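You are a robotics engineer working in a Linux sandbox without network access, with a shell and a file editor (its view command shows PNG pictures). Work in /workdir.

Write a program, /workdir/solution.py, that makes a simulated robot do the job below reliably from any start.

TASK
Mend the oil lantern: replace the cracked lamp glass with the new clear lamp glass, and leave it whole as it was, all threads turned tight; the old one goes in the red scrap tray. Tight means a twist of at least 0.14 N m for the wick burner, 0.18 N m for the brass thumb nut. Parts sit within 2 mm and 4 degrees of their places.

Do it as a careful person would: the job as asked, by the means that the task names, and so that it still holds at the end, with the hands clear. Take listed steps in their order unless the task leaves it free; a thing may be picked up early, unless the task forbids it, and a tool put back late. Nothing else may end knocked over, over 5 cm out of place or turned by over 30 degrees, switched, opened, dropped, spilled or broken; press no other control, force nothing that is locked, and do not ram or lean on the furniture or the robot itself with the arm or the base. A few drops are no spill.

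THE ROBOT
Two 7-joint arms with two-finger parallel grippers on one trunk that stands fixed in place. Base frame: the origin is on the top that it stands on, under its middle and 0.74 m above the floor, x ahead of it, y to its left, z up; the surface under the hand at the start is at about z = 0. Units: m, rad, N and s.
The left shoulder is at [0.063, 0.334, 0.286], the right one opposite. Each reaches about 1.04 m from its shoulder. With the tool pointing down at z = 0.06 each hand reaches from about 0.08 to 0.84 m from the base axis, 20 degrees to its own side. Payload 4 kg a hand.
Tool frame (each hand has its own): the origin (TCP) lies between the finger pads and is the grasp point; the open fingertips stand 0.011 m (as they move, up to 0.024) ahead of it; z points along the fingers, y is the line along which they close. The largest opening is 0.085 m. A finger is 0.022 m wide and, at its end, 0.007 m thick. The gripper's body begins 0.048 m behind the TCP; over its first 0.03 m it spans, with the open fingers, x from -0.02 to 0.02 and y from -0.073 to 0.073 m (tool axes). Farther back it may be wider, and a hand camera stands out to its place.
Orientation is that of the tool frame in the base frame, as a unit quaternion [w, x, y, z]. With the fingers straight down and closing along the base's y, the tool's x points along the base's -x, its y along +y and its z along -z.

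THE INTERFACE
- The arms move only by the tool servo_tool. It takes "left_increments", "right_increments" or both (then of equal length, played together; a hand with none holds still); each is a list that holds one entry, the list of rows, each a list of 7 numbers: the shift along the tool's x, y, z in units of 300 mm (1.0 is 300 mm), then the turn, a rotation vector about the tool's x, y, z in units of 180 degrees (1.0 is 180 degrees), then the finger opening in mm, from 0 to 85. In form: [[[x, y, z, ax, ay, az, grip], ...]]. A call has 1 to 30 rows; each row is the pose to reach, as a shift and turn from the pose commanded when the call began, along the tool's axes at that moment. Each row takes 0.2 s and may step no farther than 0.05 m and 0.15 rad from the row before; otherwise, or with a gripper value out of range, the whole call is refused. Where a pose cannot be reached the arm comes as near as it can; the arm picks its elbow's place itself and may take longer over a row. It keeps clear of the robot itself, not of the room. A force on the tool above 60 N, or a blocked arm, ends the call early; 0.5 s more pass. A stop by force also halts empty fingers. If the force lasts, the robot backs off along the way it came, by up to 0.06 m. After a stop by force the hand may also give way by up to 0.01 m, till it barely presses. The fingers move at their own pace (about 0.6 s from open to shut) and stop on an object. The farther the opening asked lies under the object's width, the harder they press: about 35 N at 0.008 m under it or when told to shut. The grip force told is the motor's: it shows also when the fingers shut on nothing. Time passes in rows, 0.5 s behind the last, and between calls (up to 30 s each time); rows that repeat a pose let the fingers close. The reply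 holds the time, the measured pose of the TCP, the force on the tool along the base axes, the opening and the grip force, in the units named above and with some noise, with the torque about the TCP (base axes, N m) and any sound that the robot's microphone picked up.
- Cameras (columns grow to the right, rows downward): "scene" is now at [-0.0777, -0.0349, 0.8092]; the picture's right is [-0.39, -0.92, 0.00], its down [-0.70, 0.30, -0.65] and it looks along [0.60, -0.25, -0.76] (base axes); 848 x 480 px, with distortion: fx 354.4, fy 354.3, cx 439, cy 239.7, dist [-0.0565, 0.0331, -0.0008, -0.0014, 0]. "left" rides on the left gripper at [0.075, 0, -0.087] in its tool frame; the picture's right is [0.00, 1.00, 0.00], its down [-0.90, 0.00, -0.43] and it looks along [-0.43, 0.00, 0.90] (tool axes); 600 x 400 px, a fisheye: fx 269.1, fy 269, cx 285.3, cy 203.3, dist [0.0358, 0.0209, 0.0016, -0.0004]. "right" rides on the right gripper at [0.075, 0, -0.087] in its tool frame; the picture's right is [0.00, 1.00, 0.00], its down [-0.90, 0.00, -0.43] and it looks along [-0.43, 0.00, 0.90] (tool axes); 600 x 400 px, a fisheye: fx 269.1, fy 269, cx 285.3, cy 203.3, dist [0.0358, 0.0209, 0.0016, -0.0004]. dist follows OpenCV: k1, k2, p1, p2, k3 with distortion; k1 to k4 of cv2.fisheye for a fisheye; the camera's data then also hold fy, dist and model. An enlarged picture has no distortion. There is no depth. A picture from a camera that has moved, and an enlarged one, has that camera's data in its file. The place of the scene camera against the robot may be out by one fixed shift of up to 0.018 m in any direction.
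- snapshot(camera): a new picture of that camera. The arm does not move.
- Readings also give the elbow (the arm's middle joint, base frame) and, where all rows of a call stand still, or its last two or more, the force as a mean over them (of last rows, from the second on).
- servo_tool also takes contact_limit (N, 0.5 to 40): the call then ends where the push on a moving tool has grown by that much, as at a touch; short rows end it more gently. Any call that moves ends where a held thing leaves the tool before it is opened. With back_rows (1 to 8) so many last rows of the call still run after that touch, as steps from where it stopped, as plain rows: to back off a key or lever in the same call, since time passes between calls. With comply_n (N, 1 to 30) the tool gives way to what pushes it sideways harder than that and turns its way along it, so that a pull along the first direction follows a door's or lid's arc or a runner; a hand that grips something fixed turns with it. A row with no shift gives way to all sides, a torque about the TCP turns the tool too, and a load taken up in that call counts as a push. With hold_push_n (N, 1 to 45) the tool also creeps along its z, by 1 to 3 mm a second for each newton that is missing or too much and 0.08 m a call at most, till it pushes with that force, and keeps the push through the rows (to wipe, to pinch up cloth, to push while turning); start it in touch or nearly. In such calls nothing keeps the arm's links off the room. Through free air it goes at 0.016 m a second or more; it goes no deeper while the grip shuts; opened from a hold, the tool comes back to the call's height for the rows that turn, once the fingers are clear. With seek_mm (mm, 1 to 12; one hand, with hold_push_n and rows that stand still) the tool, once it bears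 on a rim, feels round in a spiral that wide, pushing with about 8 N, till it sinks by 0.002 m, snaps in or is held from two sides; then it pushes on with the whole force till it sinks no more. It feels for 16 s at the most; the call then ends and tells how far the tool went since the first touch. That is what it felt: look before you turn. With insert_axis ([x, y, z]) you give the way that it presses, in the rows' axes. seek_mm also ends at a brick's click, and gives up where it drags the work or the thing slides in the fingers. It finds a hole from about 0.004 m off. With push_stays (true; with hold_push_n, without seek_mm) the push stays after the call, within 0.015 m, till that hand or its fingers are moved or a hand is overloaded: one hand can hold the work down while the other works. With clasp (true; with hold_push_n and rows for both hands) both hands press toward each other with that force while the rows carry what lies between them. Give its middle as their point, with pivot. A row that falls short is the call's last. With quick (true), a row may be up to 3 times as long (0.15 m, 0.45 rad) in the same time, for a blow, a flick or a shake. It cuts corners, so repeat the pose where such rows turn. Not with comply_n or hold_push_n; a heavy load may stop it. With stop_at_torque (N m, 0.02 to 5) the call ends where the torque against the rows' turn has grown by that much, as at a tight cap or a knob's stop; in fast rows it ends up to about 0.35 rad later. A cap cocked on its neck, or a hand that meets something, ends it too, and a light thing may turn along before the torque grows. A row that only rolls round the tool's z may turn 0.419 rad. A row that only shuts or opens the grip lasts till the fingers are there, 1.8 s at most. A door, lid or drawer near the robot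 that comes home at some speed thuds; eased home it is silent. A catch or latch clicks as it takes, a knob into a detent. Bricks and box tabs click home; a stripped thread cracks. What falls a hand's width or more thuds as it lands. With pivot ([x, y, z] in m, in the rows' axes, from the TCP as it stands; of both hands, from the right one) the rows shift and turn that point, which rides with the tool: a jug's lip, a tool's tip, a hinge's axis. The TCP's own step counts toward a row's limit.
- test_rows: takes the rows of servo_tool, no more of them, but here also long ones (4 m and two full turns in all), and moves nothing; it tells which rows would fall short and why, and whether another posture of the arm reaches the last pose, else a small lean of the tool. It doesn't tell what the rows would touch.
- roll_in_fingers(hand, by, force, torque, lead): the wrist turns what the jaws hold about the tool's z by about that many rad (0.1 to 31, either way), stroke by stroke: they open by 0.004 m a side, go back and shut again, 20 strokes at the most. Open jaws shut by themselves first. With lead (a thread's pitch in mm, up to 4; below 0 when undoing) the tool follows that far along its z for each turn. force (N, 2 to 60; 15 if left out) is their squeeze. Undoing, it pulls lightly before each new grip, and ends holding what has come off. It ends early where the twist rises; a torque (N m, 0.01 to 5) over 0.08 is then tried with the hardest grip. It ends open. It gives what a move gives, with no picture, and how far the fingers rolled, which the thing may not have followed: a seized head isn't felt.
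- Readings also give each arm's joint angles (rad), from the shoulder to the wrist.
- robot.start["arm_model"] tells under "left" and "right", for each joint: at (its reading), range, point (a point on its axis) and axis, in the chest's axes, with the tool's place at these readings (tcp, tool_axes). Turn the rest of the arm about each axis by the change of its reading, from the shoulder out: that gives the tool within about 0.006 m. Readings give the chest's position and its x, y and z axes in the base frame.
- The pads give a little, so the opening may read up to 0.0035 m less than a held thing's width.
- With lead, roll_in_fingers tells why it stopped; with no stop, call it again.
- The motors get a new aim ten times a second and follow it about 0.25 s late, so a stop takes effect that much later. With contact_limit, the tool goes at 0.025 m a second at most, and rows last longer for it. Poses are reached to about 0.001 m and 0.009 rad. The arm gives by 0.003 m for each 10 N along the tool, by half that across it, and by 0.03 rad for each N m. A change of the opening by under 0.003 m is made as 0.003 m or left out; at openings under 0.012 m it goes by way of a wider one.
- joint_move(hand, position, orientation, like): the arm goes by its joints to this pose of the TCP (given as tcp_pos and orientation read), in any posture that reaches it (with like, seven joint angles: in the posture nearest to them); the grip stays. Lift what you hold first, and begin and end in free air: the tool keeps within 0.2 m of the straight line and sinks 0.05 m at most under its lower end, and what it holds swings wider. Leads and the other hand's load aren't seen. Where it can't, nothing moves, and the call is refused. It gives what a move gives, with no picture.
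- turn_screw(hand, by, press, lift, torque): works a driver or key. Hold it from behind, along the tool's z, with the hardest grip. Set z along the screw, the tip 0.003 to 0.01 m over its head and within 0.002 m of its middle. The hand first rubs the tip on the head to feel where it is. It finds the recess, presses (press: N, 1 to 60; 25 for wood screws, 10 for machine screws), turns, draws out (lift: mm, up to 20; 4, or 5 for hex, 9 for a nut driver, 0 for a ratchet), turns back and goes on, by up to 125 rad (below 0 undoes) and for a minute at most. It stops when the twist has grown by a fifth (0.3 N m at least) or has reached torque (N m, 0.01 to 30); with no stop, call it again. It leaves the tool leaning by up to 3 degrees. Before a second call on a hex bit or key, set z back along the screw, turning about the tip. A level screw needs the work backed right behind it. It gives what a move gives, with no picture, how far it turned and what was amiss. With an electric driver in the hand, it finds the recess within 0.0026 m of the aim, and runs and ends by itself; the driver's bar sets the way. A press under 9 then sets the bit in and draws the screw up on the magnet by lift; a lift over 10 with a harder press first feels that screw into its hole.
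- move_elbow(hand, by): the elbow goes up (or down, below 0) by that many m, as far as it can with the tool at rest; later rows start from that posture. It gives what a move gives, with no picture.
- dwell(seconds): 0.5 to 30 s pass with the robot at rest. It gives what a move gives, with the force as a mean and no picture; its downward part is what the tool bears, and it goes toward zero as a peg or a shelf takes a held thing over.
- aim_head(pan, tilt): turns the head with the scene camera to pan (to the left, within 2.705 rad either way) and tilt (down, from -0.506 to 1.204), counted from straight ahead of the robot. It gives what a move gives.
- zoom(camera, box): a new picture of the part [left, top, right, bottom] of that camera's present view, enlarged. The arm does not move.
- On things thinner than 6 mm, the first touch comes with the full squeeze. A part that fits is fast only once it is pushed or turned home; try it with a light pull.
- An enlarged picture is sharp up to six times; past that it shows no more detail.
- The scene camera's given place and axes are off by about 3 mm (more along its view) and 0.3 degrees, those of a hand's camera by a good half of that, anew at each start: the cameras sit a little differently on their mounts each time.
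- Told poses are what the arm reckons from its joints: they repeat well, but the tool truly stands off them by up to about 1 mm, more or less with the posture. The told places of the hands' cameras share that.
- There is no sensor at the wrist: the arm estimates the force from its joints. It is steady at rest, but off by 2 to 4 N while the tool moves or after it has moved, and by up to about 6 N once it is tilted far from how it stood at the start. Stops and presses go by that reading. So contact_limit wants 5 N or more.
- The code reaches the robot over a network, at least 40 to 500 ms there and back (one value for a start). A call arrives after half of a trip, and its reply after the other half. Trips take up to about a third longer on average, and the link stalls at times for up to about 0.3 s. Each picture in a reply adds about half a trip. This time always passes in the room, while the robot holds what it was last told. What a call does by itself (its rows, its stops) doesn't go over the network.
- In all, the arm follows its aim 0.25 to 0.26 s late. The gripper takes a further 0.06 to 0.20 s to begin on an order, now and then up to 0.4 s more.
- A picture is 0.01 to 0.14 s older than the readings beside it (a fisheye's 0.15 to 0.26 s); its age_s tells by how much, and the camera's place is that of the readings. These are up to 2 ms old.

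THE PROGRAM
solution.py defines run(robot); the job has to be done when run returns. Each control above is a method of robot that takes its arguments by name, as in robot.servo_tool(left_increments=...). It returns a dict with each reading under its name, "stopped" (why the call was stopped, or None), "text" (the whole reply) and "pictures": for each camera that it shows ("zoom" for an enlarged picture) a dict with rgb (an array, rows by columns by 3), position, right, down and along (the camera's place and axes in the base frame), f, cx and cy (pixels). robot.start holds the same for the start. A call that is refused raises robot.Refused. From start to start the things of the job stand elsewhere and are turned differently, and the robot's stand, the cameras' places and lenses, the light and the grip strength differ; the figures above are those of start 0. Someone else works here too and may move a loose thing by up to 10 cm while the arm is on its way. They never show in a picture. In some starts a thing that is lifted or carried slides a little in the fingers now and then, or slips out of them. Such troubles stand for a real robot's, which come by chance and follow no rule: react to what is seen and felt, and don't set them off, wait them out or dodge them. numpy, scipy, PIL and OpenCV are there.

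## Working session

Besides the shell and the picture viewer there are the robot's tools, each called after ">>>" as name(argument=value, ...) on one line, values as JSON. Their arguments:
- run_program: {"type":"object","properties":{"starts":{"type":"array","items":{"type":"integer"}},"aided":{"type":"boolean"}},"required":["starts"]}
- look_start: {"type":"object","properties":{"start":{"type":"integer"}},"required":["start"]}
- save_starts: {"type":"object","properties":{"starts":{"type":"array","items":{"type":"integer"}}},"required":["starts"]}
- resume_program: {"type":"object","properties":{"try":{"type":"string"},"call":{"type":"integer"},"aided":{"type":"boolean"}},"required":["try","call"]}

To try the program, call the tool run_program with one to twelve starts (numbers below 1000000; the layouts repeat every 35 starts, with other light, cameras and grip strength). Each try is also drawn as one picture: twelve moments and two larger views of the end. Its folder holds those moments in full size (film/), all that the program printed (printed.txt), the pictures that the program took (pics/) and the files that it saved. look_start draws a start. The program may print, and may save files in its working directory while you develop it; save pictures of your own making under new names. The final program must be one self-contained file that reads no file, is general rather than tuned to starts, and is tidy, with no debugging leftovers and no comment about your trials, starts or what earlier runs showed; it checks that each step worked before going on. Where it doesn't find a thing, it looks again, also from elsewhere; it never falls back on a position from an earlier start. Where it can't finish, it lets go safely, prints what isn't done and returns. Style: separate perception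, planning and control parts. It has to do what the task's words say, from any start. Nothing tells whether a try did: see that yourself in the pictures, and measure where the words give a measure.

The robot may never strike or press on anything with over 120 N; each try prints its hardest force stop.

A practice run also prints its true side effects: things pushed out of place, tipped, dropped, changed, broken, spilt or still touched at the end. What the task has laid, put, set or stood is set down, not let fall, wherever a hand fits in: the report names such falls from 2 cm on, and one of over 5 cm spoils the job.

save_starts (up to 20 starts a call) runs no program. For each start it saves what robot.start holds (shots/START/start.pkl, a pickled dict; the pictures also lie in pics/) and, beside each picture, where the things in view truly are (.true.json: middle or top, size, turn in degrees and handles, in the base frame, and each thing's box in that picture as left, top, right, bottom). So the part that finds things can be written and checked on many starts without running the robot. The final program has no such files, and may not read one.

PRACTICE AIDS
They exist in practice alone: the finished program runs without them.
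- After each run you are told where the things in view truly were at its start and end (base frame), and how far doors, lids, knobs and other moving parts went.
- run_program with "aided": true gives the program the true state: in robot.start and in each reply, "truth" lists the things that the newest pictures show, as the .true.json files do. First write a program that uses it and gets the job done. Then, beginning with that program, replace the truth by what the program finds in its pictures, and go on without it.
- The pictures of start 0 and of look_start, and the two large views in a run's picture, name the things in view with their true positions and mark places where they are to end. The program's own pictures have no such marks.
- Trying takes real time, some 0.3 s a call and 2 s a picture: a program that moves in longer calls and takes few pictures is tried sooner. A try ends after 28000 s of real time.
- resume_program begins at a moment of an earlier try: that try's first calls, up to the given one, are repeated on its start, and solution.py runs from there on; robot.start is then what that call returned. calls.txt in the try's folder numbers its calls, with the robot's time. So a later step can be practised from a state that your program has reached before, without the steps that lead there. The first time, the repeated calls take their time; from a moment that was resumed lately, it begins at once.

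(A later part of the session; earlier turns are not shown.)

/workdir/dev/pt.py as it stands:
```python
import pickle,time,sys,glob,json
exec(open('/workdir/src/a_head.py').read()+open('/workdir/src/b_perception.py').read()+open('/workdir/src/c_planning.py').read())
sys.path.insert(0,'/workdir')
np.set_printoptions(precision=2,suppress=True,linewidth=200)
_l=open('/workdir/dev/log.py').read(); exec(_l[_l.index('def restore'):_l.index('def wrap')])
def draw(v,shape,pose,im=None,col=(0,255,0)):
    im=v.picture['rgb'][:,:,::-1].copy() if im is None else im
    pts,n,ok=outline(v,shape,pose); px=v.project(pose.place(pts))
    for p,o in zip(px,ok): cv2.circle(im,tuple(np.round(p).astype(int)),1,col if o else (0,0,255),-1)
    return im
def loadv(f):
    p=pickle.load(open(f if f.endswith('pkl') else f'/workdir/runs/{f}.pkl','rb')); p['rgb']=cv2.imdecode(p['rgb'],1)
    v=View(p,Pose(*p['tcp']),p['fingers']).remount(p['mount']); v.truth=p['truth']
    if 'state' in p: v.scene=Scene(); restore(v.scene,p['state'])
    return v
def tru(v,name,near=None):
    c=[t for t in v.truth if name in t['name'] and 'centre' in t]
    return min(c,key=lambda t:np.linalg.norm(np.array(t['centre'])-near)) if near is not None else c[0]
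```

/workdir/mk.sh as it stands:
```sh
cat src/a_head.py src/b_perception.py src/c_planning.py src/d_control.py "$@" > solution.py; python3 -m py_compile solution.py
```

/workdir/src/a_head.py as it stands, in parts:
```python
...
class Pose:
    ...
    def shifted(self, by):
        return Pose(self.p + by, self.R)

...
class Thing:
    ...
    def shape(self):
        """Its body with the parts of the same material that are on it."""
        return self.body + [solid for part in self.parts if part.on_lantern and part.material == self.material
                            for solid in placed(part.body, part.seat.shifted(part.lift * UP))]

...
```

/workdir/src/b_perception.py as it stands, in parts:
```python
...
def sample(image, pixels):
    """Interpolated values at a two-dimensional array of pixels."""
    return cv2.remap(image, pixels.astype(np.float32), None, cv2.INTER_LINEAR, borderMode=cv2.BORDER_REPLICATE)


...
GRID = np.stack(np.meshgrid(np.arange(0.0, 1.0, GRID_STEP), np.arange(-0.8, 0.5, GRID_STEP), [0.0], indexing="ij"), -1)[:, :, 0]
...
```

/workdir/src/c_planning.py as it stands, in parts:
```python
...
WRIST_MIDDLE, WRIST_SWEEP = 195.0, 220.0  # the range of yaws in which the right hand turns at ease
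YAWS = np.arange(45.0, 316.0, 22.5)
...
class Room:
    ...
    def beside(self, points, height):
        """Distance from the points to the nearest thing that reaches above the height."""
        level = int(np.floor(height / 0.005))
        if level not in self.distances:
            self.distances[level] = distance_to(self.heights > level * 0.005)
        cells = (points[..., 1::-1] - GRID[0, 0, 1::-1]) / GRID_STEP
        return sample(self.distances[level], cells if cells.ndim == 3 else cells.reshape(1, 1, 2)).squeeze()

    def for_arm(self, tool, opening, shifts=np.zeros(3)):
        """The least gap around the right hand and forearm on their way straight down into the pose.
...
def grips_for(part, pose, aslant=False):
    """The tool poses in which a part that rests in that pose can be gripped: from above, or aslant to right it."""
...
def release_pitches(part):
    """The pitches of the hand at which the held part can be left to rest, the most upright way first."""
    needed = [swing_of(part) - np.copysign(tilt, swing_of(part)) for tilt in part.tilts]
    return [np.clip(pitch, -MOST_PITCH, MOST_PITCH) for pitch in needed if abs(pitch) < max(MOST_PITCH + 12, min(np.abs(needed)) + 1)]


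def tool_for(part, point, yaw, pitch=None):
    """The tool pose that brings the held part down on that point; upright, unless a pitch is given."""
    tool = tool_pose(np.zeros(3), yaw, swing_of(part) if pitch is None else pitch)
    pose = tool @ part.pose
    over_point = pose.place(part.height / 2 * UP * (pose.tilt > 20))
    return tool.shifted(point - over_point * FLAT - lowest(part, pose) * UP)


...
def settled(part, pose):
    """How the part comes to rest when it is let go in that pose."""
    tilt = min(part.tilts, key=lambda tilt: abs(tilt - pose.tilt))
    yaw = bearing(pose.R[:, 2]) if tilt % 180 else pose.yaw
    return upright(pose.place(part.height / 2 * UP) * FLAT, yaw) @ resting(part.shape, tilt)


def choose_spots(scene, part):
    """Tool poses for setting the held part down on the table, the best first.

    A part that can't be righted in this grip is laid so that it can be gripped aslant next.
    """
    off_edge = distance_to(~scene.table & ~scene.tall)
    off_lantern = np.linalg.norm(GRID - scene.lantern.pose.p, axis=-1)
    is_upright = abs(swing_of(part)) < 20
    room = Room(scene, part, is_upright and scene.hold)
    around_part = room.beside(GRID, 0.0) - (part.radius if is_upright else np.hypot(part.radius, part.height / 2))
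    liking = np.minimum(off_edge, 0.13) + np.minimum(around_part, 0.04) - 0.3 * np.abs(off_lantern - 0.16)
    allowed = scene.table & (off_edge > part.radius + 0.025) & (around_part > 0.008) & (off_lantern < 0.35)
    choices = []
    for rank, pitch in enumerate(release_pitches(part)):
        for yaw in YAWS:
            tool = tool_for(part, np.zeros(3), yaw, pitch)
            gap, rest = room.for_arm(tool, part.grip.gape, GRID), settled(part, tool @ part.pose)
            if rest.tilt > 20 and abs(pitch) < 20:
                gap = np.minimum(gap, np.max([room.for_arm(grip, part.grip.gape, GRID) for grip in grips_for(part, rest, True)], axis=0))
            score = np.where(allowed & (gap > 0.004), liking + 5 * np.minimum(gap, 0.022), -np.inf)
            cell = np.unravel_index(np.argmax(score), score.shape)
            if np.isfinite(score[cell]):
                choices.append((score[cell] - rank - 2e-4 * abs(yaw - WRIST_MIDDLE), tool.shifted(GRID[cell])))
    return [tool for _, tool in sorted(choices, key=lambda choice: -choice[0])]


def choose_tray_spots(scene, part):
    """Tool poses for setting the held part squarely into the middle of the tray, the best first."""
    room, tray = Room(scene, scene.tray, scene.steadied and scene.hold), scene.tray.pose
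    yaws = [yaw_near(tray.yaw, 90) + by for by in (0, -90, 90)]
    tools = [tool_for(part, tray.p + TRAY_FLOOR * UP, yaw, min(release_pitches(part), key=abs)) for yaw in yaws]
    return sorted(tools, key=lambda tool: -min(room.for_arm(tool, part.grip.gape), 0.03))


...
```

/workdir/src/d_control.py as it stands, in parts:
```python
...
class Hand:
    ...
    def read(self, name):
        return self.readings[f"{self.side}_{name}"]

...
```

```bash
cd /workdir && sed -n 1,330p src/d_control.py
```

```text
# ======================================================================================
# Control
# ======================================================================================

class Mishap(Exception):
    """A step did not go as planned."""


class Hand:
    """One arm with its gripper. Moves are reckoned from the pose last commanded, the aim."""

    def __init__(self, robot, side, readings):
        self.robot, self.side, self.readings = robot, side, readings
        self.aim, self.gape = self.pose, WIDE_OPEN

    def read(self, name):
        return self.readings[f"{self.side}_{name}"]

    @property
    def pose(self):
        w, x, y, z = self.read("orientation")
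        return Pose(self.read("tcp_pos"), Rotation.from_quat([x, y, z, w]).as_matrix())

    @property
    def yaw(self):
        return tool_angles(self.aim)[0]

    def grips(self, grip):
        return self.read("grip_force") > 6 and 0.009 < self.read("opening") < grip.width + 0.004

    def call(self, tool, **arguments):
        reply = getattr(self.robot, tool)(**arguments)
        self.readings.update(reply)
        return reply

    def rows(self, steps):
        """Pairs of pose and opening, as servo_tool takes them."""
        moves = [(self.aim.inverse() @ pose, gape) for pose, gape in steps]
        rows = [[*(move.p / 0.3), *(Rotation.from_matrix(move.R).as_rotvec() / np.pi), 1000 * gape] for move, gape in moves]
        return {f"{self.side}_increments": [np.array(rows, float).tolist()]}

    def play(self, steps, **options):
        """Go through the steps; returns why the arm was stopped, or None."""
        for first in range(0, len(steps), 30):
            chunk = steps[first:first + 30]
            stopped = self.call("servo_tool", **self.rows(chunk), **options)["stopped"]
            self.aim, self.gape = chunk[-1]
            if stopped or "hold_push_n" in options or np.linalg.norm(self.pose.p - self.aim.p) > 0.006:
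                self.aim = self.pose
            if stopped:
                return stopped
        return None

    def go(self, steps):
        """Go through steps in which nothing should stop the arm."""
        if stopped := self.play(steps):
            raise Mishap(f"the {self.side} arm was stopped: {stopped}")

    def line(self, goal, gape=None, step=0.04):
        return [(pose, self.gape if gape is None else gape) for pose in straight_way(self.aim, goal, step, 7.5)]

    def roll(self, degrees, gape, rise=0.0, pace=23.5):
        """Steps that only roll the hand, to a higher yaw for degrees above zero."""
        count = int(abs(degrees) / pace) + 1
        return [(Pose(self.aim.p + share * rise * UP, self.aim.R @ turn("z", -share * degrees)), gape)
                for share in np.arange(1, count + 1) / count]

    def move(self, goal, gape=None, step=0.04, within=0.006):
        """Move through free air and come to rest that near to the goal."""
        steps = self.line(goal, gape, step)
        self.go(steps + steps[-1:])
        self.settle(goal, within)

    def settle(self, goal, within):
        for _ in range(4):
            error = self.pose.p - self.aim.p
            if np.linalg.norm(self.pose.p - goal.p) < within:
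                return
            self.aim = self.aim.shifted(error * (1.0 if np.linalg.norm(error) > 0.002 else 0.6))
            steps = self.line(goal)
            self.go(steps + steps[-1:])
        if np.linalg.norm(self.pose.p - goal.p) > max(within, 0.003):
            raise Mishap(f"the {self.side} hand can't get there")

    def feel(self, way, limit=7, step=0.005):
        """Move slowly by that way; returns whether something stopped the hand."""
        return bool(self.play(self.line(self.aim.shifted(way), step=step), contact_limit=limit))

    def rise_to(self, height, gape=None):
        if self.aim.p[2] < height - 0.001:
            self.move(self.aim.at_height(height), gape)

    def fingers(self, gape):
        self.play([(self.aim, gape)])

    def can_reach(self, *goals):
        """Whether the hand could go to the poses, one after the other."""
        way = [pose for start, goal in zip((self.aim, *goals), goals) for pose in straight_way(start, goal, 0.2, 22.5)]
        return "every row is in reach" in self.call("test_rows", **self.rows([(pose, self.gape) for pose in way]))["text"]

    def swing(self, goal, posture):
        """Go by the joints into the arm's working posture."""
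        x, y, z, w = Rotation.from_matrix(goal.R).as_quat()
        stopped = self.call("joint_move", hand=self.side, position=goal.p.tolist(), orientation=[w, x, y, z], like=posture)["stopped"]
        self.aim = self.pose
        if stopped:
            raise Mishap(f"the {self.side} arm was stopped: {stopped}")


class Eye:
    """The camera on a hand."""

    def __init__(self, hand, other, scene):
        self.hand, self.other, self.scene = hand, other, scene
        self.lens = View(hand.readings["pictures"][hand.side])
        self.on_tool = hand.pose.inverse() @ self.lens.told
        self.mount = np.zeros(6)

    def view(self, picture, load=True):
        """The picture with the hands left out, and with load also what they hold."""
        tool, part = self.hand.pose, self.scene.held
        fingers = placed(finger_shape(self.hand.read("opening")), tool)
        if self.other.pose.p[2] < tool.p[2] - 0.08:
            fingers += placed(finger_shape(self.other.read("opening")), self.other.pose)
        if part and load:
            fingers += placed(part.shape, tool @ part.pose)
        return View(picture, tool, fingers).remount(self.mount)

    def wide(self):
        return self.view(self.hand.call("snapshot", camera=self.hand.side)["pictures"][self.hand.side])

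    def close(self, point, radius, load=True):
        """An enlarged picture of what lies within the radius around the point."""
        self.lens.camera = self.hand.pose @ self.on_tool
        half = np.clip(radius * self.lens.pixels_per_metre(point), 50, min(self.lens.size) // 2 - 1)
        middle = np.clip(self.lens.project(point), half, np.array(self.lens.size) - half)
        box = [int(edge) for edge in (*(middle - half), *(middle + half))]
        return self.view(self.hand.call("zoom", camera=self.hand.side, box=box)["pictures"]["zoom"], load)


WIDE_OPEN = 0.085
LEFT_REST = tool_pose((0.56, 0.24, 0.32), 275, STEADY_PITCH)
LEFT_POSTURE = [-0.2, 0.55, 0.0, 1.55, -1.0, 1.4, -1.05]
RIGHT_POSTURE = [0.15, 0.4, 0.1, 1.1, 0.0, 1.6, 0.7]
NUT_TWIST, BURNER_TWIST = 0.18, 0.14  # N m that count as tight
TWIST_MARGIN = 0.07                   # N m, for the doubt in the arm's readings
MOST_STEPS, MOST_MISHAPS = 100, 20


class Mender:
    """Carries out the steps, and keeps the scene up to date."""

    def __init__(self, robot):
        readings = dict(robot.start)
        self.robot, self.scene = robot, Scene()
        self.left, self.right = Hand(robot, "left", readings), Hand(robot, "right", readings)
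        self.eye = Eye(self.right, self.left, self.scene)
        pictures = readings["pictures"]
        self.first_views = [View(pictures["scene"]), self.eye.view(pictures["right"]),
                            Eye(self.left, self.right, self.scene).view(pictures["left"])]
        self.calibrated = False

    # ---- looking

    def get_ready(self):
        """Bring both arms into their working postures, find the lantern and calibrate the camera on it."""
        lantern, right = self.scene.lantern, self.right
        places = likely_places(self.first_views, lantern.shape, lantern.material, 3)
        self.left.fingers(0)
        self.left.rise_to(LEFT_REST.p[2])
        self.left.swing(LEFT_REST, LEFT_POSTURE)
        right.rise_to(OVERVIEW_HEIGHT)
        for place in places + [np.array([0.5, y, 0]) for y in (-0.25, -0.45, -0.05)]:
            overview = tool_pose(place + 0.03 * heading(225) + OVERVIEW_HEIGHT * UP, 225)
            right.swing(overview, RIGHT_POSTURE)
            right.move(overview, WIDE_OPEN)
            fit = search(self.eye.wide(), lantern)
            if fit.score > GOOD_MATCH:
                lantern.pose = upright(fit.pose.p, yaw_near(fit.pose.yaw, 180, 135))
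                return self.calibrate()
        raise Mishap("the lantern was not found")

    def calibrate(self):
        lantern = self.scene.lantern
        views = [self.lantern_view(yaw) for yaw in (305, 215, 125)]
        fit = fit_outline(views, lantern.shape, lantern.material, lantern.pose, ON_TABLE, 0.015, calibrate=True)
        if fit.score < 0.8:
            raise Mishap("the lantern was not seen clearly")
        lantern.pose, self.eye.mount, self.calibrated = fit.pose, fit.mount, True

    def lantern_view(self, yaw):
        centre, held = self.scene.lantern.pose.p, self.scene.held
        self.travel(tool_pose(centre + 0.035 * heading(yaw) + 0.27 * UP, yaw), None if held else WIDE_OPEN)
        return self.eye.close(centre + 0.11 * UP, 0.085)

    def measure_lantern(self, yaw):
        lantern = self.scene.lantern
        fit = refit(self.lantern_view(yaw), lantern)
        if fit.score < GOOD_MATCH:
            raise Mishap("the lantern is not as it was")
        lantern.pose = fit.pose

    def survey(self):
        """Look over the table from above, from one place after another, until all that is loose is found."""
        scene, lantern = self.scene, self.scene.lantern
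        missing, views = scene.loose, []
        for choices in choose_viewpoints(scene):
            if not (viewpoint := next((pose for pose in choices if self.right.can_reach(pose)), None)):
                continue
            self.travel(viewpoint)
            views.append(self.eye.wide())
            if scene.old_glass in missing and scene.tray.pose and tray_is_filled(views[-1], scene.tray):
                scene.old_glass.state, scene.old_glass.pose = "scrapped", upright(scene.tray.pose.p)
                missing.remove(scene.old_glass)
            for thing, pose in locate(views[-1], self.eye.close, scene, missing).items():
                thing.pose = upright(pose.p, yaw_near(pose.yaw, 180, lantern.pose.yaw)) if thing is lantern else pose
                missing.remove(thing)
            if not missing:
                break
        else:
            raise Mishap(f"the {missing[0].name} was not found")
        if not scene.held:
            scene.table, scene.tall = map_table(views[0], scene.solids())

    def glance(self):
        """Make sure, as far as it can be seen from here, that nothing has been moved."""
        known = [thing for thing in self.scene.loose if thing.pose]
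        for thing, pose in locate(self.eye.wide(), self.eye.close, self.scene, known).items():
            if apart(pose.place(thing.height / 2 * UP), thing.middle) > 0.012:
                thing.pose = thing.pose if thing is self.scene.lantern else pose
                raise Mishap(f"the {thing.name} has been moved")

    def inspect(self, part):
        """See how the held part sits in the fingers."""
        self.check_grip()
        view = self.eye.close(self.right.pose.place(part.middle), 0.6 * (part.height + part.radius) + 0.015, load=False)
        part.pose = pose_in_fingers(view.without(self.scene.solids()), part)

    def check_grip(self):
        part = self.scene.held
        if part and not self.right.grips(part.grip):
            raise Mishap(f"the {part.name} is not in the fingers")

    # ---- moving and gripping

    def travel(self, goal, gape=None):
        """Take the right hand over everything to a place above the pose."""
        right, above = self.right, pose_above(self.scene, goal)
        if right.aim.p[2] < travel_height(self.scene) - 0.001:
            right.move(pose_above(self.scene, right.aim))
        right.move(above, gape)
        self.check_grip()

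    def first_in_reach(self, hand, poses, purpose):
        for pose in poses:
            if hand.can_reach(*([pose_above(self.scene, pose)] if hand is self.right else []), pose):
                return pose
        raise Mishap(f"there is no room to {purpose}")

    def steady(self):
        """Have the left hand press the tank to the table."""
        scene, left = self.scene, self.left
        if scene.steadied:
            return
        for _ in range(5):
            self.survey()
            scene.hold = self.first_in_reach(left, choose_holds(scene), "hold the tank")
            if not (blocking := parts_in_way(scene, scene.hold)):
                return self.press_tank()
            self.pick_up(blocking[0])
            self.set_aside(blocking[0])
        raise Mishap("there is no room to hold the tank")

    def press_tank(self):
        left, hold = self.left, self.scene.hold
        back = -hold.R[:, 2] * FLAT
        self.scene.steadied = True
        left.move(hold.shifted(0.04 * back + 0.13 * UP))
        self.glance()
        left.move(hold.shifted(0.04 * back + 0.012 * UP), within=0.002)
        self.glance()
        left.move(hold.shifted(0.008 * UP), step=0.02, within=0.0015)
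        if not left.feel(-0.016 * UP, step=0.004) or abs(left.pose.p[2] - hold.p[2]) > 0.004:
            raise Mishap("the left hand missed the tank")
        # A pressing arm yields forward; easing back by as much keeps it from shoving the tank.
        left.play([(left.aim.shifted(ease * back), 0) for ease in np.linspace(0, 0.0025, 5)],
                  hold_push_n=20, push_stays=True, insert_axis=(hold.R.T @ -UP).tolist())

    def let_go_of_tank(self):
        scene, left = self.scene, self.left
        if scene.steadied:
            left.play(left.line(left.aim.shifted(0.028 * UP), step=0.01))
            left.aim = left.pose
            left.move(scene.hold.shifted(-0.04 * scene.hold.R[:, 2] * FLAT).at_height(left.aim.p[2] + 0.01))
            left.rise_to(scene.hold.p[2] + 0.13)
            left.move(LEFT_REST)
            scene.steadied = False

    def come_down(self, goal, gape, top):
        """Bring the open fingers down to the pose, feeling their way from the thing's top on."""
        above = goal.at_height(max(top, goal.p[2]) + 0.026)
        self.right.move(above, gape, within=0.0008)
        if self.right.feel(goal.p - above.p, 8) and self.right.pose.p[2] > goal.p[2] + 0.004:
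            raise Mishap("the fingers met something")

    def reach_to_seat(self, part, yaw):
        seat = self.scene.seat(part)
        goal = tool_pose(seat.p + part.grip.height * UP, yaw)
        self.travel(goal, part.grip.gape)
        self.come_down(goal, part.grip.gape, seat.p[2] + min(part.height, part.grip.height + 0.008))

    def grasp(self, part, pose):
        """Shut the fingers on a part that stands in that pose."""
        self.right.fingers(part.grip.squeeze)
        self.take_as_held(part, pose)
        self.check_grip()

    def take_as_held(self, part, pose):
        part.state, part.pose = "held", self.right.pose.inverse() @ pose
        part.pose.p[1] = 0.0

    def release(self, part, state, pose=None):
        self.right.fingers(part.grip.gape)
        part.state, part.pose = state, pose
        self.right.move(self.right.aim.shifted(0.04 * UP), step=0.02)

    def set_down(self, part, goal, state):
        """Lower the held part until it rests, with the hand about in that pose, and let go of it."""
```

```bash
cd /workdir && sed -n 331,622p src/d_control.py
```

```text
        right, (yaw, pitch) = self.right, tool_angles(goal)
        spot = goal.p - tool_for(part, np.zeros(3), yaw, pitch).p
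        self.travel(goal)
        self.glance()
        right.move(goal.shifted(0.05 * UP))
        self.inspect(part)
        pitch = min(release_pitches(part), key=lambda other: abs(other - pitch))
        right.move(tool_for(part, spot + 0.02 * UP, yaw, pitch), step=0.015)
        touched = right.feel(-0.035 * UP)
        self.check_grip()
        pose = right.pose @ part.pose
        if not touched or lowest(part, pose) > spot[2] + 0.014:
            raise Mishap(f"the {part.name} did not come to rest")
        self.release(part, state, settled(part, pose).shifted(spot * UP))

    def feel_lift(self, part):
        """Touch a part on the lantern with shut fingertips, to learn how high it stands over its seat."""
        right, rim = self.right, GLASS_RADIUS * heading(seat_yaw(self.scene)) * (part.body is GLASS)
        above = tool_pose((self.scene.seat(part).p + rim) * FLAT + (part.top + part.lift + 0.009) * UP, WRIST_MIDDLE)
        self.travel(above, 0)
        right.move(above)
        if not right.feel(-(part.lift + 0.015) * UP, step=0.003):
            part.state, part.pose = "loose", None
            raise Mishap(f"the {part.name} is not on the lantern")
        part.lift = right.pose.p[2] - part.top

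    # ---- threads

    def turn_nut(self, nut, degrees):
        """Turn the nut between the fingers, following its thread."""
        right, rise = self.right, THREAD_PITCH * degrees / 360
        right.go([(right.aim, nut.grip.squeeze)] + right.roll(degrees, nut.grip.squeeze, rise))
        if not right.grips(nut.grip):
            self.lose(nut)
            raise Mishap("the thumb nut is not in the fingers")
        nut.lift = min(nut.lift + rise, THREAD_LENGTH)
        # Half a turn about a point beside the rod draws the hand aside by twice as much.
        pull = (right.pose.p - self.scene.seat(nut).p) * FLAT
        self.scene.lantern.pose = self.scene.lantern.pose.shifted(0.4 * pull)

    def screw(self, nut, lift):
        """Move the nut, which the fingers stand around, that far up its thread, stroke by stroke."""
        right, gape = self.right, nut.grip.gape
        for degrees in strokes_for(lift):
            start = WRIST_MIDDLE - degrees / 2
            steps = [(right.aim, gape)] + right.roll(start - right.yaw, gape)
            right.go(steps + steps[-1:])
            right.settle(tool_pose(self.scene.seat(nut).p + nut.grip.height * UP, start), 0.001)
            self.turn_nut(nut, degrees)

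    def twist(self, grip, degrees):
        """Tighten what stands between the open fingers by that much at most; returns the twist that it withstood."""
        right, moments = self.right, []
        right.fingers(grip.squeeze)
        if not right.grips(grip):
            raise Mishap("the fingers shut on nothing")
        right.play(right.roll(-degrees, grip.squeeze, pace=10), stop_at_torque=0.3)
        for _ in range(3):
            right.go(right.roll(-3, grip.squeeze))
            moments.append(right.read("moment")[2])
        right.fingers(grip.gape)
        return np.median(moments) - right.read("moment")[2]

    # ---- the steps

    def unscrew(self, nut):
        scene, right = self.scene, self.right
        self.steady()
        self.measure_lantern(seat_yaw(scene))
        if nut.state == "fitted":
            self.feel_lift(nut)
            nut.top, nut.lift = nut.top + nut.lift, 0.0
        self.reach_to_seat(nut, WRIST_MIDDLE - WRIST_SWEEP / 2)
        nut.state = "askew"
        for _ in range(6):
            self.screw(nut, max(THREAD_LENGTH - nut.lift, 0) + 0.55 * THREAD_PITCH)
            before = right.aim
            self.take_as_held(nut, scene.seat(nut))
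            caught = right.feel(0.013 * UP, 8)
            self.check_grip()
            if not caught:
                return
            nut.state = "askew"
            right.move(before)
        raise Mishap("the thumb nut does not come off")

    def take_off(self, part):
        """Lift the hood or a glass straight off the lantern."""
        yaw = seat_yaw(self.scene, part)
        self.measure_lantern(yaw)
        self.reach_to_seat(part, yaw)
        self.grasp(part, self.scene.seat(part))
        if self.right.feel(0.02 * UP, 10):
            self.check_grip()
            part.state = "askew"
            raise Mishap(f"the {part.name} does not come free")

    def pick_up(self, part):
        """Take a part from the table."""
        scene, right = self.scene, self.right
        over = self.first_in_reach(right, choose_lookouts(scene, part), f"look at the {part.name}")
        self.travel(over, part.grip.gape)
        self.glance()
        right.move(over)
        view = self.eye.close(part.middle, part.radius + part.height / 4 + 0.02)
        fit = examine(view.without(scene.around(part)), part, part.middle)
        part.pose = fit.pose if fit.score > GOOD_MATCH else None
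        if not part.pose:
            raise Mishap(f"the {part.name} is not where it was")
        if part.has_fallen_over:
            self.let_go_of_tank()
            right.call("move_elbow", hand=right.side, by=0.2)
        goal = self.first_in_reach(right, choose_grips(scene, part), f"grip the {part.name}")
        if np.linalg.norm(tool_angles(goal) - tool_angles(over)) > 25:
            self.travel(goal)
        self.come_down(goal, part.grip.gape, min(np.concatenate(placed(part.shape, part.pose))[:, 2].max(), goal.p[2] + 0.03))
        self.grasp(part, part.pose)
        right.move(right.aim.shifted(0.03 * UP), step=0.015)
        self.inspect(part)

    def set_aside(self, part):
        self.set_down(part, self.first_in_reach(self.right, choose_spots(self.scene, part), f"set the {part.name} down"), "loose")

    def scrap(self, glass):
        scene = self.scene
        self.set_down(glass, self.first_in_reach(self.right, choose_tray_spots(scene, glass), "reach the tray"), "scrapped")
        self.travel(tool_pose(scene.tray.pose.p + 0.06 * heading(self.right.yaw) + 0.3 * UP, self.right.yaw))
        if not tray_is_filled(self.eye.wide(), scene.tray):
            glass.state, glass.pose = "loose", None
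            raise Mishap("the cracked glass is not in the tray")

    def tighten_burner(self, lantern):
        """Twist the burner in the narrow range of yaws that the rods and the left hand leave."""
        self.steady()
        self.measure_lantern(seat_yaw(self.scene))
        goal = tool_pose(lantern.pose.p + (TANK_TOP + BURNER_GRIP.height) * UP, yaw_near(lantern.pose.yaw - 37, 180, 98))
        self.travel(goal, BURNER_GRIP.gape)
        self.come_down(goal, BURNER_GRIP.gape, ROD_TOP)
        for _ in range(40):
            self.scene.burner_tight = self.twist(BURNER_GRIP, 5) > BURNER_TWIST + TWIST_MARGIN
            self.right.move(goal)
            if self.scene.burner_tight:
                return self.right.move(goal.at_height(ROD_TOP + 0.03), step=0.02)
        raise Mishap("the wick burner does not get tight")

    def put_on(self, part):
        scene, right, is_nut = self.scene, self.right, part in self.scene.nuts
        if is_nut:
            self.steady()
        else:
            self.let_go_of_tank()
        self.pick_up(part)
        if abs(swing_of(part)) > 3:
            return
        self.measure_lantern(seat_yaw(scene, part))
        part.lift = THREAD_LENGTH * is_nut
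        self.insert(part)
        if is_nut:
            part.state = "started"
            self.turn_nut(part, WRIST_MIDDLE - WRIST_SWEEP / 2 - right.yaw)
            self.screw(part, 0.6 * THREAD_PITCH - part.lift)
        self.release(part, "started" if is_nut else "fitted")

    def insert(self, part):
        """Lower the held part onto its seat, at one point after another until it sinks home."""
        scene, right, seat = self.scene, self.right, self.scene.seat(part).p
        entry = (BURNER_TOP if part.body is GLASS else ROD_TOP) + 0.007
        self.travel(tool_for(part, seat, seat_yaw(scene, part)))
        self.inspect(part)

        def is_home():
            return abs((right.pose @ part.pose).p[2] - seat[2]) < 0.003

        for offset in points_around(part.play):
            if abs(swing_of(part)) > 3:
                break
            right.move(tool_for(part, (seat + offset) * FLAT + entry * UP, seat_yaw(scene, part)), within=0.0007)
            right.feel((seat[2] - entry - 0.006) * UP)
            self.check_grip()
            if not is_home():
                self.inspect(part)
            if is_home():
                return
            right.move(tool_for(part, (seat + offset) * FLAT + entry * UP, right.yaw), step=0.02)
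        raise Mishap(f"the {part.name} did not go on")

    def run_down(self, nut):
        """Bring the nut to just above the hood: screwed any farther alone, it would tip the hood."""
        self.steady()
        self.measure_lantern(seat_yaw(self.scene))
        for _ in range(4):
            self.feel_lift(nut)
            if 0 < nut.lift < 0.0009:
                nut.state = "run down"
                return
            self.reach_to_seat(nut, WRIST_MIDDLE)
            self.screw(nut, 0.00045 - nut.lift)
            self.release(nut, "started")
        nut.state = "askew"
        raise Mishap("the thumb nut does not run down")

    def tighten_nuts(self, _):
        """Tighten the nuts by turns, a little at a time, until one after the other holds."""
        scene, holding = self.scene, 0
        self.steady()
        self.measure_lantern(seat_yaw(scene))
        for nut in 8 * sorted(scene.nuts, key=lambda nut: -nut.lift):
            self.reach_to_seat(nut, WRIST_MIDDLE + 60)
            holding = holding + 1 if self.twist(nut.grip, 120) > NUT_TWIST + TWIST_MARGIN else 0
            if holding == 3:
                break
        for nut in scene.nuts:
            self.feel_lift(nut)
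        tight = holding == 3 and all(abs(nut.lift) < 0.0013 for nut in scene.nuts)
        for nut in scene.nuts:
            nut.state = "fitted" if tight else "started"
        if not tight:
            raise Mishap("the thumb nuts did not get tight evenly")

    def check(self, _):
        """With the hands clear, see that the lantern stands whole."""
        self.let_go_of_tank()
        self.measure_lantern(seat_yaw(self.scene))
        self.survey()
        self.scene.checked = True

    # ---- mishaps

    def lose(self, part):
        """Note that the part is gone from the fingers; over its seat, it may now sit on top of anything there."""
        over_seat = apart(self.right.pose.p, self.scene.seat(part).p) < 0.04
        part.state, part.pose, part.lift = ("dropped", None, 0.03) if over_seat else ("loose", None, 0.0)

    def get_clear(self):
        """Let go of all that is not carried, and draw both hands back."""
        scene, right = self.scene, self.right
        right.aim = right.pose
        if scene.held and not right.grips(scene.held.grip):
            self.lose(scene.held)
        if not scene.held:
            right.fingers(min(right.read("opening") + 0.014, WIDE_OPEN))
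        if right.aim.p[2] < 0.22:
            right.feel((0.22 - right.aim.p[2]) * UP, 15)
        self.let_go_of_tank()

    def recover(self):
        self.get_clear()
        for part in self.scene.parts:
            if part.state == "dropped":
                self.feel_lift(part)
                part.state = "askew"
        self.survey()

    def give_up(self):
        """Set down what is held, if need be right where it is, and leave the hands clear."""
        part = self.scene.held
        with suppress(Mishap, self.robot.Refused):
            self.get_clear()
            if self.scene.held:
                self.set_aside(part)
        with suppress(Mishap, self.robot.Refused):
            if self.scene.held:
                self.right.feel(-self.right.aim.p[2] * UP)
                self.release(part, "loose")
            self.right.rise_to(0.3)

    def mend(self):
        mishaps, troubled = 0, False
        for _ in range(MOST_STEPS):
            try:
                if not self.calibrated:
                    self.get_ready()
                elif troubled:
                    self.recover()
                troubled = False
                if not (step := next_step(self.scene)):
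                    return print("Done: the lantern is mended, and the cracked glass is in the scrap tray.")
                self.do(*step)
            except (Mishap, self.robot.Refused) as mishap:
                print(f"Trouble: {mishap}")
                mishaps, troubled = mishaps + 1, True
                if mishaps == MOST_MISHAPS:
                    break
        self.give_up()
        print("Not done: " + "; ".join(left_to_do(self.scene)) + ".")

    def do(self, action, thing):
        getattr(self, action.replace(" ", "_"))(thing)


def run(robot):
    Mender(robot).mend()
```

```bash
cd /workdir && cat dev/log.py dev/drop.py; cat tl.sh lg.sh; cat t16.py; ls
```

```text
# ---------------- DEV ONLY ----------------
import pickle, time, traceback, os, sys
np.set_printoptions(precision=1, suppress=True, linewidth=220)
LOG = open('log.txt', 'a')
_print = print
def print(*a):
    _print(*a, file=LOG); LOG.flush()
    if str(a[0]).startswith(('Trouble', 'Done', 'Not done')): _print(f'#{NCALL[0]}', str(a[0])[:90])
M = None
RESUME = None
def T(): return round(M.right.readings['time_s'])
def things():
    t = M.right.readings.get('truth', []) if M else []
    return t.get('things', t) if isinstance(t, dict) else t
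def truth_of(name, near):
    c = [t for t in things() if name in t['name'] and 'centre' in t]
    return min(c, key=lambda t: np.linalg.norm(np.array(t['centre']) - near)) if c else None
NAMES = {'thumb nut': 'nut', 'hood': 'hood', 'cracked glass': 'cracked', 'clear glass': 'clear lamp', 'lantern': 'tank', 'scrap tray': 'tray'}
def note(*a): print(f'  #{NCALL[0]} t{T()}', *a)
_call = Hand.call
NCALL = [0]
def call(self, tool, **kw):
    try: r = _call(self, tool, **kw)
    except Exception as e:
        print('REFUSED', tool, repr(e)[:200]); raise
    NCALL[0] += 1
    std = ('time_s', 'left_', 'right_', 'chest', 'head pan', 'left joints allow', 'right joints allow', 'every row is in')
    ex = [l for l in r['text'].split('\n') if l and not l.startswith(std + ('hardest press', 'stops so far'))]
    if tool not in ('zoom', 'snapshot') and (r['stopped'] or ex):
        why = (r['stopped'] or '').replace('the force on the tool changed by as much as', 'contact')
        if 'contact was asked' in why: why = 'contact'
        note(f'{self.side} z{self.pose.p[2]*1000:.1f}', why[:110], '|', str([e for e in ex if not e.startswith('stopped')])[:200])
    return r
Hand.call = call
_view = Eye.view
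def view(self, picture, load=True):
    v = _view(self, picture, load)
    if self.hand.side == 'right' and M:
        pickle.dump(dict(picture, rgb=cv2.imencode('.png', picture['rgb'])[1], tcp=(v.tool.p, v.tool.R), fingers=v.fingers, mount=self.mount, truth=things(), state=state_of(M, False)), open(f'v{NCALL[0]:03d}.pkl', 'wb'))
    return v
Eye.view = view
def pk(p): return None if p is None else (p.p, p.R)
def state_of(m, maps=True):
    s = m.scene
    return dict(things=[dict(state=t.state, pose=pk(t.pose), **({k: getattr(t, k) for k in ('lift', 'top')} if t in s.parts else {})) for t in (s.lantern, s.tray, *s.parts)],
                table=None if s.table is None else np.packbits(s.table), tall=None if s.tall is None else np.packbits(s.tall), hold=pk(s.hold), flags=(s.steadied, s.burner_tight, s.checked), mount=m.eye.mount,
                hands=[(pk(h.aim), h.gape) for h in (m.left, m.right)])
def restore(s, d):
    for t, e in zip((s.lantern, s.tray, *s.parts), d['things']):
        t.__dict__.update(e); t.pose = e['pose'] and Pose(*e['pose'])
    s.table, s.tall = (None if d[k] is None else np.unpackbits(d[k])[:GRID[..., 0].size].reshape(GRID.shape[:2]).astype(bool) for k in ('table', 'tall'))
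    s.hold = d['hold'] and Pose(*d['hold']); s.steadied, s.burner_tight, s.checked = d['flags']
def wrap(name, after):
    f = getattr(Mender, name)
    def g(self, *a, **k):
        r = f(self, *a, **k); after(self, r, *a); return r
    setattr(Mender, name, g)
_do = Mender.do
def do(self, action, thing):
    print(f'#{NCALL[0]} t{T()} == {action} {thing.name}'); pickle.dump(state_of(self), open(f's{NCALL[0]:03d}.pkl', 'wb')); _do(self, action, thing)
Mender.do = do
def lantern_note(self, *a):
    L = self.scene.lantern.pose; t = truth_of('tank', L.p)
    note('lantern', L.p[:2] * 1000, round(L.yaw, 1), *(['true', t['centre'][:2], t['yaw'], t['tilt']] if t else []))
wrap('measure_lantern', lantern_note); wrap('calibrate', lantern_note)
def survey_note(self, r):
    out = []
    for p in self.scene.loose[1:]:
        t = truth_of(NAMES[p.name], p.middle)
        out.append(f"{p.name} {(p.middle[:2] * 1000).round()} t{p.pose.tilt:.0f}" + (f"/{t['tilt']} err {apart(np.array(t['centre']), p.middle) * 1000:.1f}" if t else ''))
    note('survey', '; '.join(out))
wrap('survey', survey_note)
def inspect_note(self, r, part):
    tool = self.right.pose; t = truth_of(NAMES[part.name], tool.p)
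    note(f'inhand {part.name}', part.middle * 1000, f'sw {swing_of(part):.1f} y{(tool @ part.pose).yaw % 180:.0f} F {self.right.read("grip_force")}', *(['true', tool.inverse().place(np.array(t['centre'])) * 1000, t['tilt'], t['yaw'] % 180] if t else []))
wrap('inspect', inspect_note)
_fl = Mender.feel_lift
def feel_lift(self, part):
    before = part.lift; _fl(self, part); note(f'top {part.name} lift {part.lift*1000:.2f} counted {before*1000:.2f}')
Mender.feel_lift = feel_lift
_ex = examine
def examine(view, thing, near):
    f = _ex(view, thing, near); mid = f.pose.place(thing.height / 2 * UP) if f.pose else near; t = truth_of(NAMES[thing.name], mid)
    note(f'examine {thing.name} {(mid[:2] * 1000).round()} t{f.pose.tilt if f.pose else 0:.0f} m{f.match:.2f} s{f.in_sight:.2f}', f"true t{t['tilt']} err {apart(np.array(t['centre']), mid) * 1000:.1f}" if t else 'none')
    return f
Globals = globals(); Globals['examine'] = examine
def grasp_note(self, r, part, pose):
    if abs(swing_of(part)) > 20: note('grasp', tool_angles(self.right.pose), 'el', self.right.read('elbow')[2], np.array(self.right.read('joint angles')))
wrap('grasp', grasp_note)
_rel = Mender.release
def release(self, part, state, pose=None):
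    if abs(swing_of(part) if part.state == 'held' else 0) > 20: note('release', self.right.pose.p * 1000, tool_angles(self.right.pose), 'el', self.right.read('elbow')[2], np.array(self.right.read('joint angles')))
    _rel(self, part, state, pose)
Mender.release = release
wrap('press_tank', lambda self, r: note('pressed', self.left.pose.p * 1000, self.left.read('ft_force')))
STROKES = []
_turn = Mender.turn_nut
def turn_nut(self, nut, degrees):
    R = self.right; ax = self.scene.seat(nut).p; e0 = (R.pose.p - ax)[:2] * 1000; t0 = R.readings['time_s']; n0 = NCALL[0]
    _turn(self, nut, degrees); e1 = (R.pose.p - ax)[:2] * 1000
    STROKES.append(f"{np.hypot(*e0):.1f}/{np.hypot(*e1):.1f}/{180 - R.pose.tilt:.1f}/{R.read('moment')[2]:.2f}")
Mender.turn_nut = turn_nut
def screw_note(self, r, nut, lift):
    note(f'screw {lift*1000:.2f}', ' '.join(STROKES), 'el', round(self.right.read('elbow')[2], 3), 'L', self.left.pose.p[:2] * 1000); STROKES.clear()
wrap('screw', screw_note)
MZ = []
_call2 = Hand.call
def call2(self, tool, **kw):
    r = _call2(self, tool, **kw); MZ.append((round(tool_angles(self.pose)[0]), self.read('moment')[2])); del MZ[:-6]; return r
Hand.call = call2
wrap('twist', lambda self, r, *a: note(f'twist {r:.2f}', MZ))
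def run(robot):
    global M
    t0 = time.time()
    try:
        if RESUME:
            name, k = RESUME; now = robot.start
            first = pickle.load(open(f"/workdir/shots/{name.split('start')[1]}/start.pkl", 'rb'))
            class Stand: start = first; Refused = robot.Refused
            m = Mender(Stand); m.robot = m.left.robot = m.right.robot = robot
            m.right.readings.update({a: b for a, b in now.items() if a != 'pictures'})
            d = pickle.load(open(f'/workdir/runs/{name}/s{k:03d}.pkl', 'rb')); restore(m.scene, d)
            m.eye.mount, m.calibrated, NCALL[0] = d['mount'], True, k
            for h, (aim, gape) in zip((m.left, m.right), d['hands']): h.aim, h.gape = Pose(*aim), gape
            M = m
        else:
            M = Mender(robot)
        M.mend()
    except Exception as e:
        print(traceback.format_exc()[-700:]); _print('FAILED', NCALL[0], repr(e)[:200])
    _print('wall', round(time.time() - t0))


import random
RND = random.Random(os.urandom(8))
DROPS = [0]
CHANCE = {'thumb nut': 0.45, 'hood': 0.5, 'cracked glass': 0.5, 'clear glass': 0.5}
DROPPED = set()
_travel = Mender.travel
def travel(self, goal, gape=None):
    part, right = self.scene.held, self.right
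    key = part and (id(part), self.scene.old_glass.state == 'scrapped' and part is not self.scene.old_glass)
    if part and key not in DROPPED and DROPS[0] < 4:
        DROPPED.add(key)
        if RND.random() < CHANCE[part.name]:
            DROPS[0] += 1
            if RND.random() < 0.75:
                steps = right.line(right.aim.shifted(RND.uniform(0.04, 0.11) * UP)); how = 'rise'
            else:
                below = np.linalg.norm(np.concatenate(placed(part.shape, part.pose)), axis=1).max()
                height = max(solid[:, 2].max() for solid in self.scene.solids()) + below + 0.018
                right.rise_to(height)
                steps = right.line(goal.at_height(height)); steps = steps[:RND.randint(2, max(2, len(steps)))]; how = 'carry'
            steps[-1] = (steps[-1][0], part.grip.width + 0.008)
            right.play(steps + steps[-1:]); right.fingers(0)
            note('DROP', part.name, how, right.pose.p * 1000)
            raise Mishap('test drop')
    _travel(self, goal, gape)
Mender.travel = travel
def tr(self):
    note('truth', '; '.join(f"{t['name'][:14]} {np.round(np.array(t['centre']) * 1000)} t{t['tilt']} y{t['yaw']}" for t in things() if 'centre' in t and any(n in t['name'] for n in ('nut', 'hood', 'glass', 'tank'))))
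_survey = Mender.survey
_recover = Mender.recover
def recover(self):
    try: _recover(self)
    finally: tr(self)
Mender.recover = recover
# tl.sh run from to [width]
sh lg.sh $1 ${4:-210} | awk -v a=$2 -v b=$3 '{ if (match($0,/#[0-9]+/)) n=substr($0,RSTART+1,RLENGTH-1)+0; if (n>=a && n<=b) print }' | grep -v " screw " | grep -v "| \[hardest" | grep -v " lantern \[" | grep -v " pressed " | grep -v "left z.*contact" | sed -e 's/; the commanded pose is now the measured one//; s/ | \[\]//; s/brass thumb nu/nut/g; s/thumb nut/nut/g; s/ lamp g//; s/lantern hood/hood/; s/lantern tank/tank/; s/scrap tray [^;]*; //; s/clearla/new/; s/cracked lamp g/old/; s/\. / /g; s/\.\]/]/g; s/\.0;/;/g; s/tank \[[^;]*$//'
sed -e "s/np.float64//g; s/array//g; s/stopped in row/row/g; s/ (right hand)//g; s/ (left hand)//g; s/, /,/g; s/  */ /g; s/\x27//g" runs/$1/log.txt | cut -c1-${2:-170}
exec(open('dev/lib.py').read()); K0=Kin
exec(open('dev/pt.py').read())
K=K0(pickle.load(open('shots/11/start.pkl','rb')),'right')
def ik(t):
    y,p=tool_angles(t); q=np.array([0.15, 0.4, 0.1, 1.1, 0.0, 1.6, 0.7]); 
    for w in straight_way(tool_pose((0.5,-0.2,0.22),225),tool_pose(t.p*FLAT+.22*UP,y),0.05,10)+straight_way(tool_pose(t.p*FLAT+.22*UP,y),t,0.05,10):
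        q=K.ik(w.p,w.R,q)
        if q is None: return 'X'
    return f'j6 {q[5]:.2f} j7 {q[6]:.2f} el {K.chain(q)[2][3][2]:.2f}'
rng=np.random.default_rng(int(sys.argv[1]))
for f in sys.argv[2:]:
  for name,tilt in (('nut',76.6),('nut',180),('glass',90)):
    v=loadv(f); s=v.scene; s.steadied=False
    for q in s.parts:
        if q.state=='held': q.state,q.pose='loose',None
    part=s.nuts[0] if name=='nut' else s.new_glass
    part.state='loose'; part.pose=None
    room=Room(s,part,None); ok=np.argwhere(s.table&(room.beside(GRID,0)>0.04)&(np.linalg.norm(GRID-s.lantern.pose.p,axis=-1)<0.3))
    c=ok[rng.integers(len(ok))]; part.pose=upright(GRID[tuple(c)],rng.uniform(0,360))@resting(part.shape,tilt)
    print(f,name,tilt,part.middle)
    for k in range(6):
        if not part.has_fallen_over: break
        t0=time.time(); g=choose_grips(s,part)
        if not g: print('  no grip'); break
        g=g[0]; part.pose=g.inverse()@part.pose; part.state='held'
        sp=choose_spots(s,part)
        if not sp: print('  no spot'); break
        print('  grip',tool_angles(g).round(),ik(g),'| put',sp[0].p,tool_angles(sp[0]).round(),ik(sp[0]),len(sp),f'{time.time()-t0:.1f}s')
        part.pose=settled(part,sp[0]@part.pose); part.state='loose'
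__pycache__
dev
k1.py
lg.sh
mk.sh
mont.py
old
pics
pr.sh
rect.py
runs
shots
solution.py
src
start0
t1.py
t10.py
t11.py
t12.py
t13.py
t14.py
t15.py
t16.py
t2.py
t3.py
t4.py
t5.py
t6.py
t7.py
t8.py
t9.py
tab.py
tl.sh
v
```

```bash
cd /workdir && python3 - <<'E'
import re
p='src/c_planning.py'; s=open(p).read()
old=s[s.index("    allowed = scene.table & (off_edge > part.radius + 0.025)"):s.index("def choose_tray_spots")]
new='''    allowed = scene.table & (off_edge > part.radius + 0.025) & (around_part > 0.008) & (off_lantern < 0.35)
    spots, choices = GRID[allowed], []
    for rank, pitch in enumerate(release_pitches(part) if len(spots) else ()):
        for yaw in YAWS:
            tool = tool_for(part, np.zeros(3), yaw, pitch)
            gap, rest = room.for_arm(tool, part.grip.gape, spots), settled(part, tool @ part.pose)
            if rest.tilt > 20 and abs(pitch) < 20:
                gap = np.minimum(gap, np.max([room.for_arm(grip, part.grip.gape, spots) for grip in grips_for(part, rest, True)], axis=0))
            score = np.where(gap > 0.004, liking[allowed] + 5 * np.minimum(gap, 0.022), -np.inf)
            if np.isfinite(score.max()):
                choices.append((score.max() - rank - 2e-4 * abs(yaw - WRIST_MIDDLE), tool.shifted(spots[score.argmax()])))
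    return [tool for _, tool in sorted(choices, key=lambda choice: -choice[0])]


'''
s=s.replace(old,new)
s=s.replace("return sample(self.distances[level], cells if cells.ndim == 3 else cells.reshape(1, 1, 2)).squeeze()",
"return sample(self.distances[level], cells.reshape(-1, GRID.shape[1] if cells.ndim == 3 else 1, 2)).reshape(cells.shape[:-1])")
open(p,'w').write(s)
E
sh mk.sh dev/log.py dev/drop.py && python3 t16.py 1 016_start14/v251 016_start21/v111 016_start23/v129
```

```text
016_start14/v251 nut 76.6 [ 0.52 -0.14  0.01]
  grip [162.  -0.] j6 0.71 j7 -0.48 el 0.58 | put [ 0.45 -0.15  0.03] [202.  -0.] j6 0.53 j7 0.04 el 0.61 22 0.3s
  grip [202.  40.] j6 1.62 j7 0.03 el 0.46 | put [ 0.47 -0.12  0.04] [ 90. -37.] j6 1.19 j7 -2.18 el 0.48 31 0.2s
016_start14/v251 nut 180 [ 0.54 -0.14  0.02]
  grip [248.  40.] j6 1.65 j7 0.55 el 0.43 | put [ 0.47 -0.11  0.02] [ 90. -45.] j6 1.34 j7 -2.25 el 0.43 20 0.2s
  grip [270.  -0.] j6 0.58 j7 1.02 el 0.60 | put [ 0.46 -0.11  0.03] [90. 13.] j6 0.56 j7 -1.27 el 0.60 18 0.3s
  grip [270.  40.] j6 1.33 j7 0.55 el 0.49 | put [ 0.47 -0.12  0.04] [ 90. -37.] j6 1.19 j7 -2.18 el 0.48 31 0.2s
016_start14/v251 glass 90 [ 0.71 -0.21  0.03]
  grip [112. -40.] j6 1.10 j7 -1.67 el 0.40 | put [ 0.44 -0.16  0.09] [225.  45.] j6 1.71 j7 0.24 el 0.49 18 0.1s
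016_start21/v111 nut 76.6 [ 0.79 -0.26  0.01]
  grip [152. -40.] X | put [ 0.4  -0.25  0.04] [270.  37.] j6 0.93 j7 0.44 el 0.58 39 0.3s
016_start21/v111 nut 180 [ 0.39 -0.03  0.02]
  grip [248.  40.] j6 1.61 j7 0.24 el 0.46 | put [ 0.35 -0.2   0.02] [ 68. -45.] j6 1.19 j7 -2.58 el 0.50 25 0.2s
  grip [248.  -0.] j6 0.23 j7 0.78 el 0.64 | put [ 0.34 -0.14  0.03] [68. 13.] j6 -0.01 j7 -1.45 el 0.63 26 0.4s
  grip [248.  40.] j6 1.28 j7 0.20 el 0.52 | put [ 0.42 -0.26  0.04] [135. -37.] j6 0.04 j7 -1.97 el 0.55 39 0.2s
016_start21/v111 glass 90 [ 0.67 -0.21  0.03]
  grip [198.  -0.] j6 0.92 j7 0.23 el 0.53 | put [ 0.47 -0.1   0.03] [90. -0.] j6 0.69 j7 -1.69 el 0.59 13 0.1s
  grip [270.  40.] j6 1.38 j7 0.56 el 0.49 | put [ 0.45 -0.09  0.09] [202. -45.] X 26 0.1s
016_start23/v129 nut 76.6 [ 0.36 -0.12  0.01]
  grip [91. -0.] j6 0.41 j7 -1.72 el 0.63 | put [ 0.4  -0.25  0.03] [248.   0.] j6 0.36 j7 0.92 el 0.63 26 0.4s
  grip [248.  40.] j6 1.16 j7 0.38 el 0.53 | put [ 0.46 -0.25  0.04] [ 90. -37.] j6 0.85 j7 -2.09 el 0.53 39 0.2s
016_start23/v129 nut 180 [ 0.34 -0.16  0.02]
  grip [202.  40.] j6 1.33 j7 -0.04 el 0.53 | put [ 0.41 -0.13  0.02] [ 68. -45.] j6 1.45 j7 -2.49 el 0.45 26 0.2s
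  grip [248.  -0.] j6 0.42 j7 0.66 el 0.62 | put [ 0.42 -0.12  0.03] [90. 13.] j6 0.45 j7 -1.22 el 0.62 24 0.3s
  grip [270.  40.] j6 1.27 j7 0.47 el 0.51 | put [ 0.46 -0.25  0.04] [ 90. -37.] j6 0.85 j7 -2.09 el 0.53 39 0.2s
016_start23/v129 glass 90 [ 0.71 -0.19  0.03]
  grip [284.  -0.] j6 1.18 j7 1.59 el 0.46 | put [ 0.44 -0.11  0.03] [292.  -0.] j6 0.57 j7 1.26 el 0.60 13 0.1s
  grip [293. -40.] j6 0.71 j7 2.16 el 0.52 | put [ 0.45 -0.09  0.09] [180.  45.] j6 1.80 j7 -0.30 el 0.46 26 0.1s
```

```bash
cd /workdir && sed -i 's/DROPS\[0\] < 4/DROPS[0] < 3/; s/0.45, .hood.: 0.5, .cracked glass.: 0.5, .clear glass.: 0.5/0.3, "hood": 0.35, "cracked glass": 0.4, "clear glass": 0.4/' dev/drop.py && grep CHANCE dev/drop.py | head -1 && sh mk.sh dev/log.py dev/drop.py
```

```text
CHANCE = {'thumb nut': 0.3, "hood": 0.35, "cracked glass": 0.4, "clear glass": 0.4}
```

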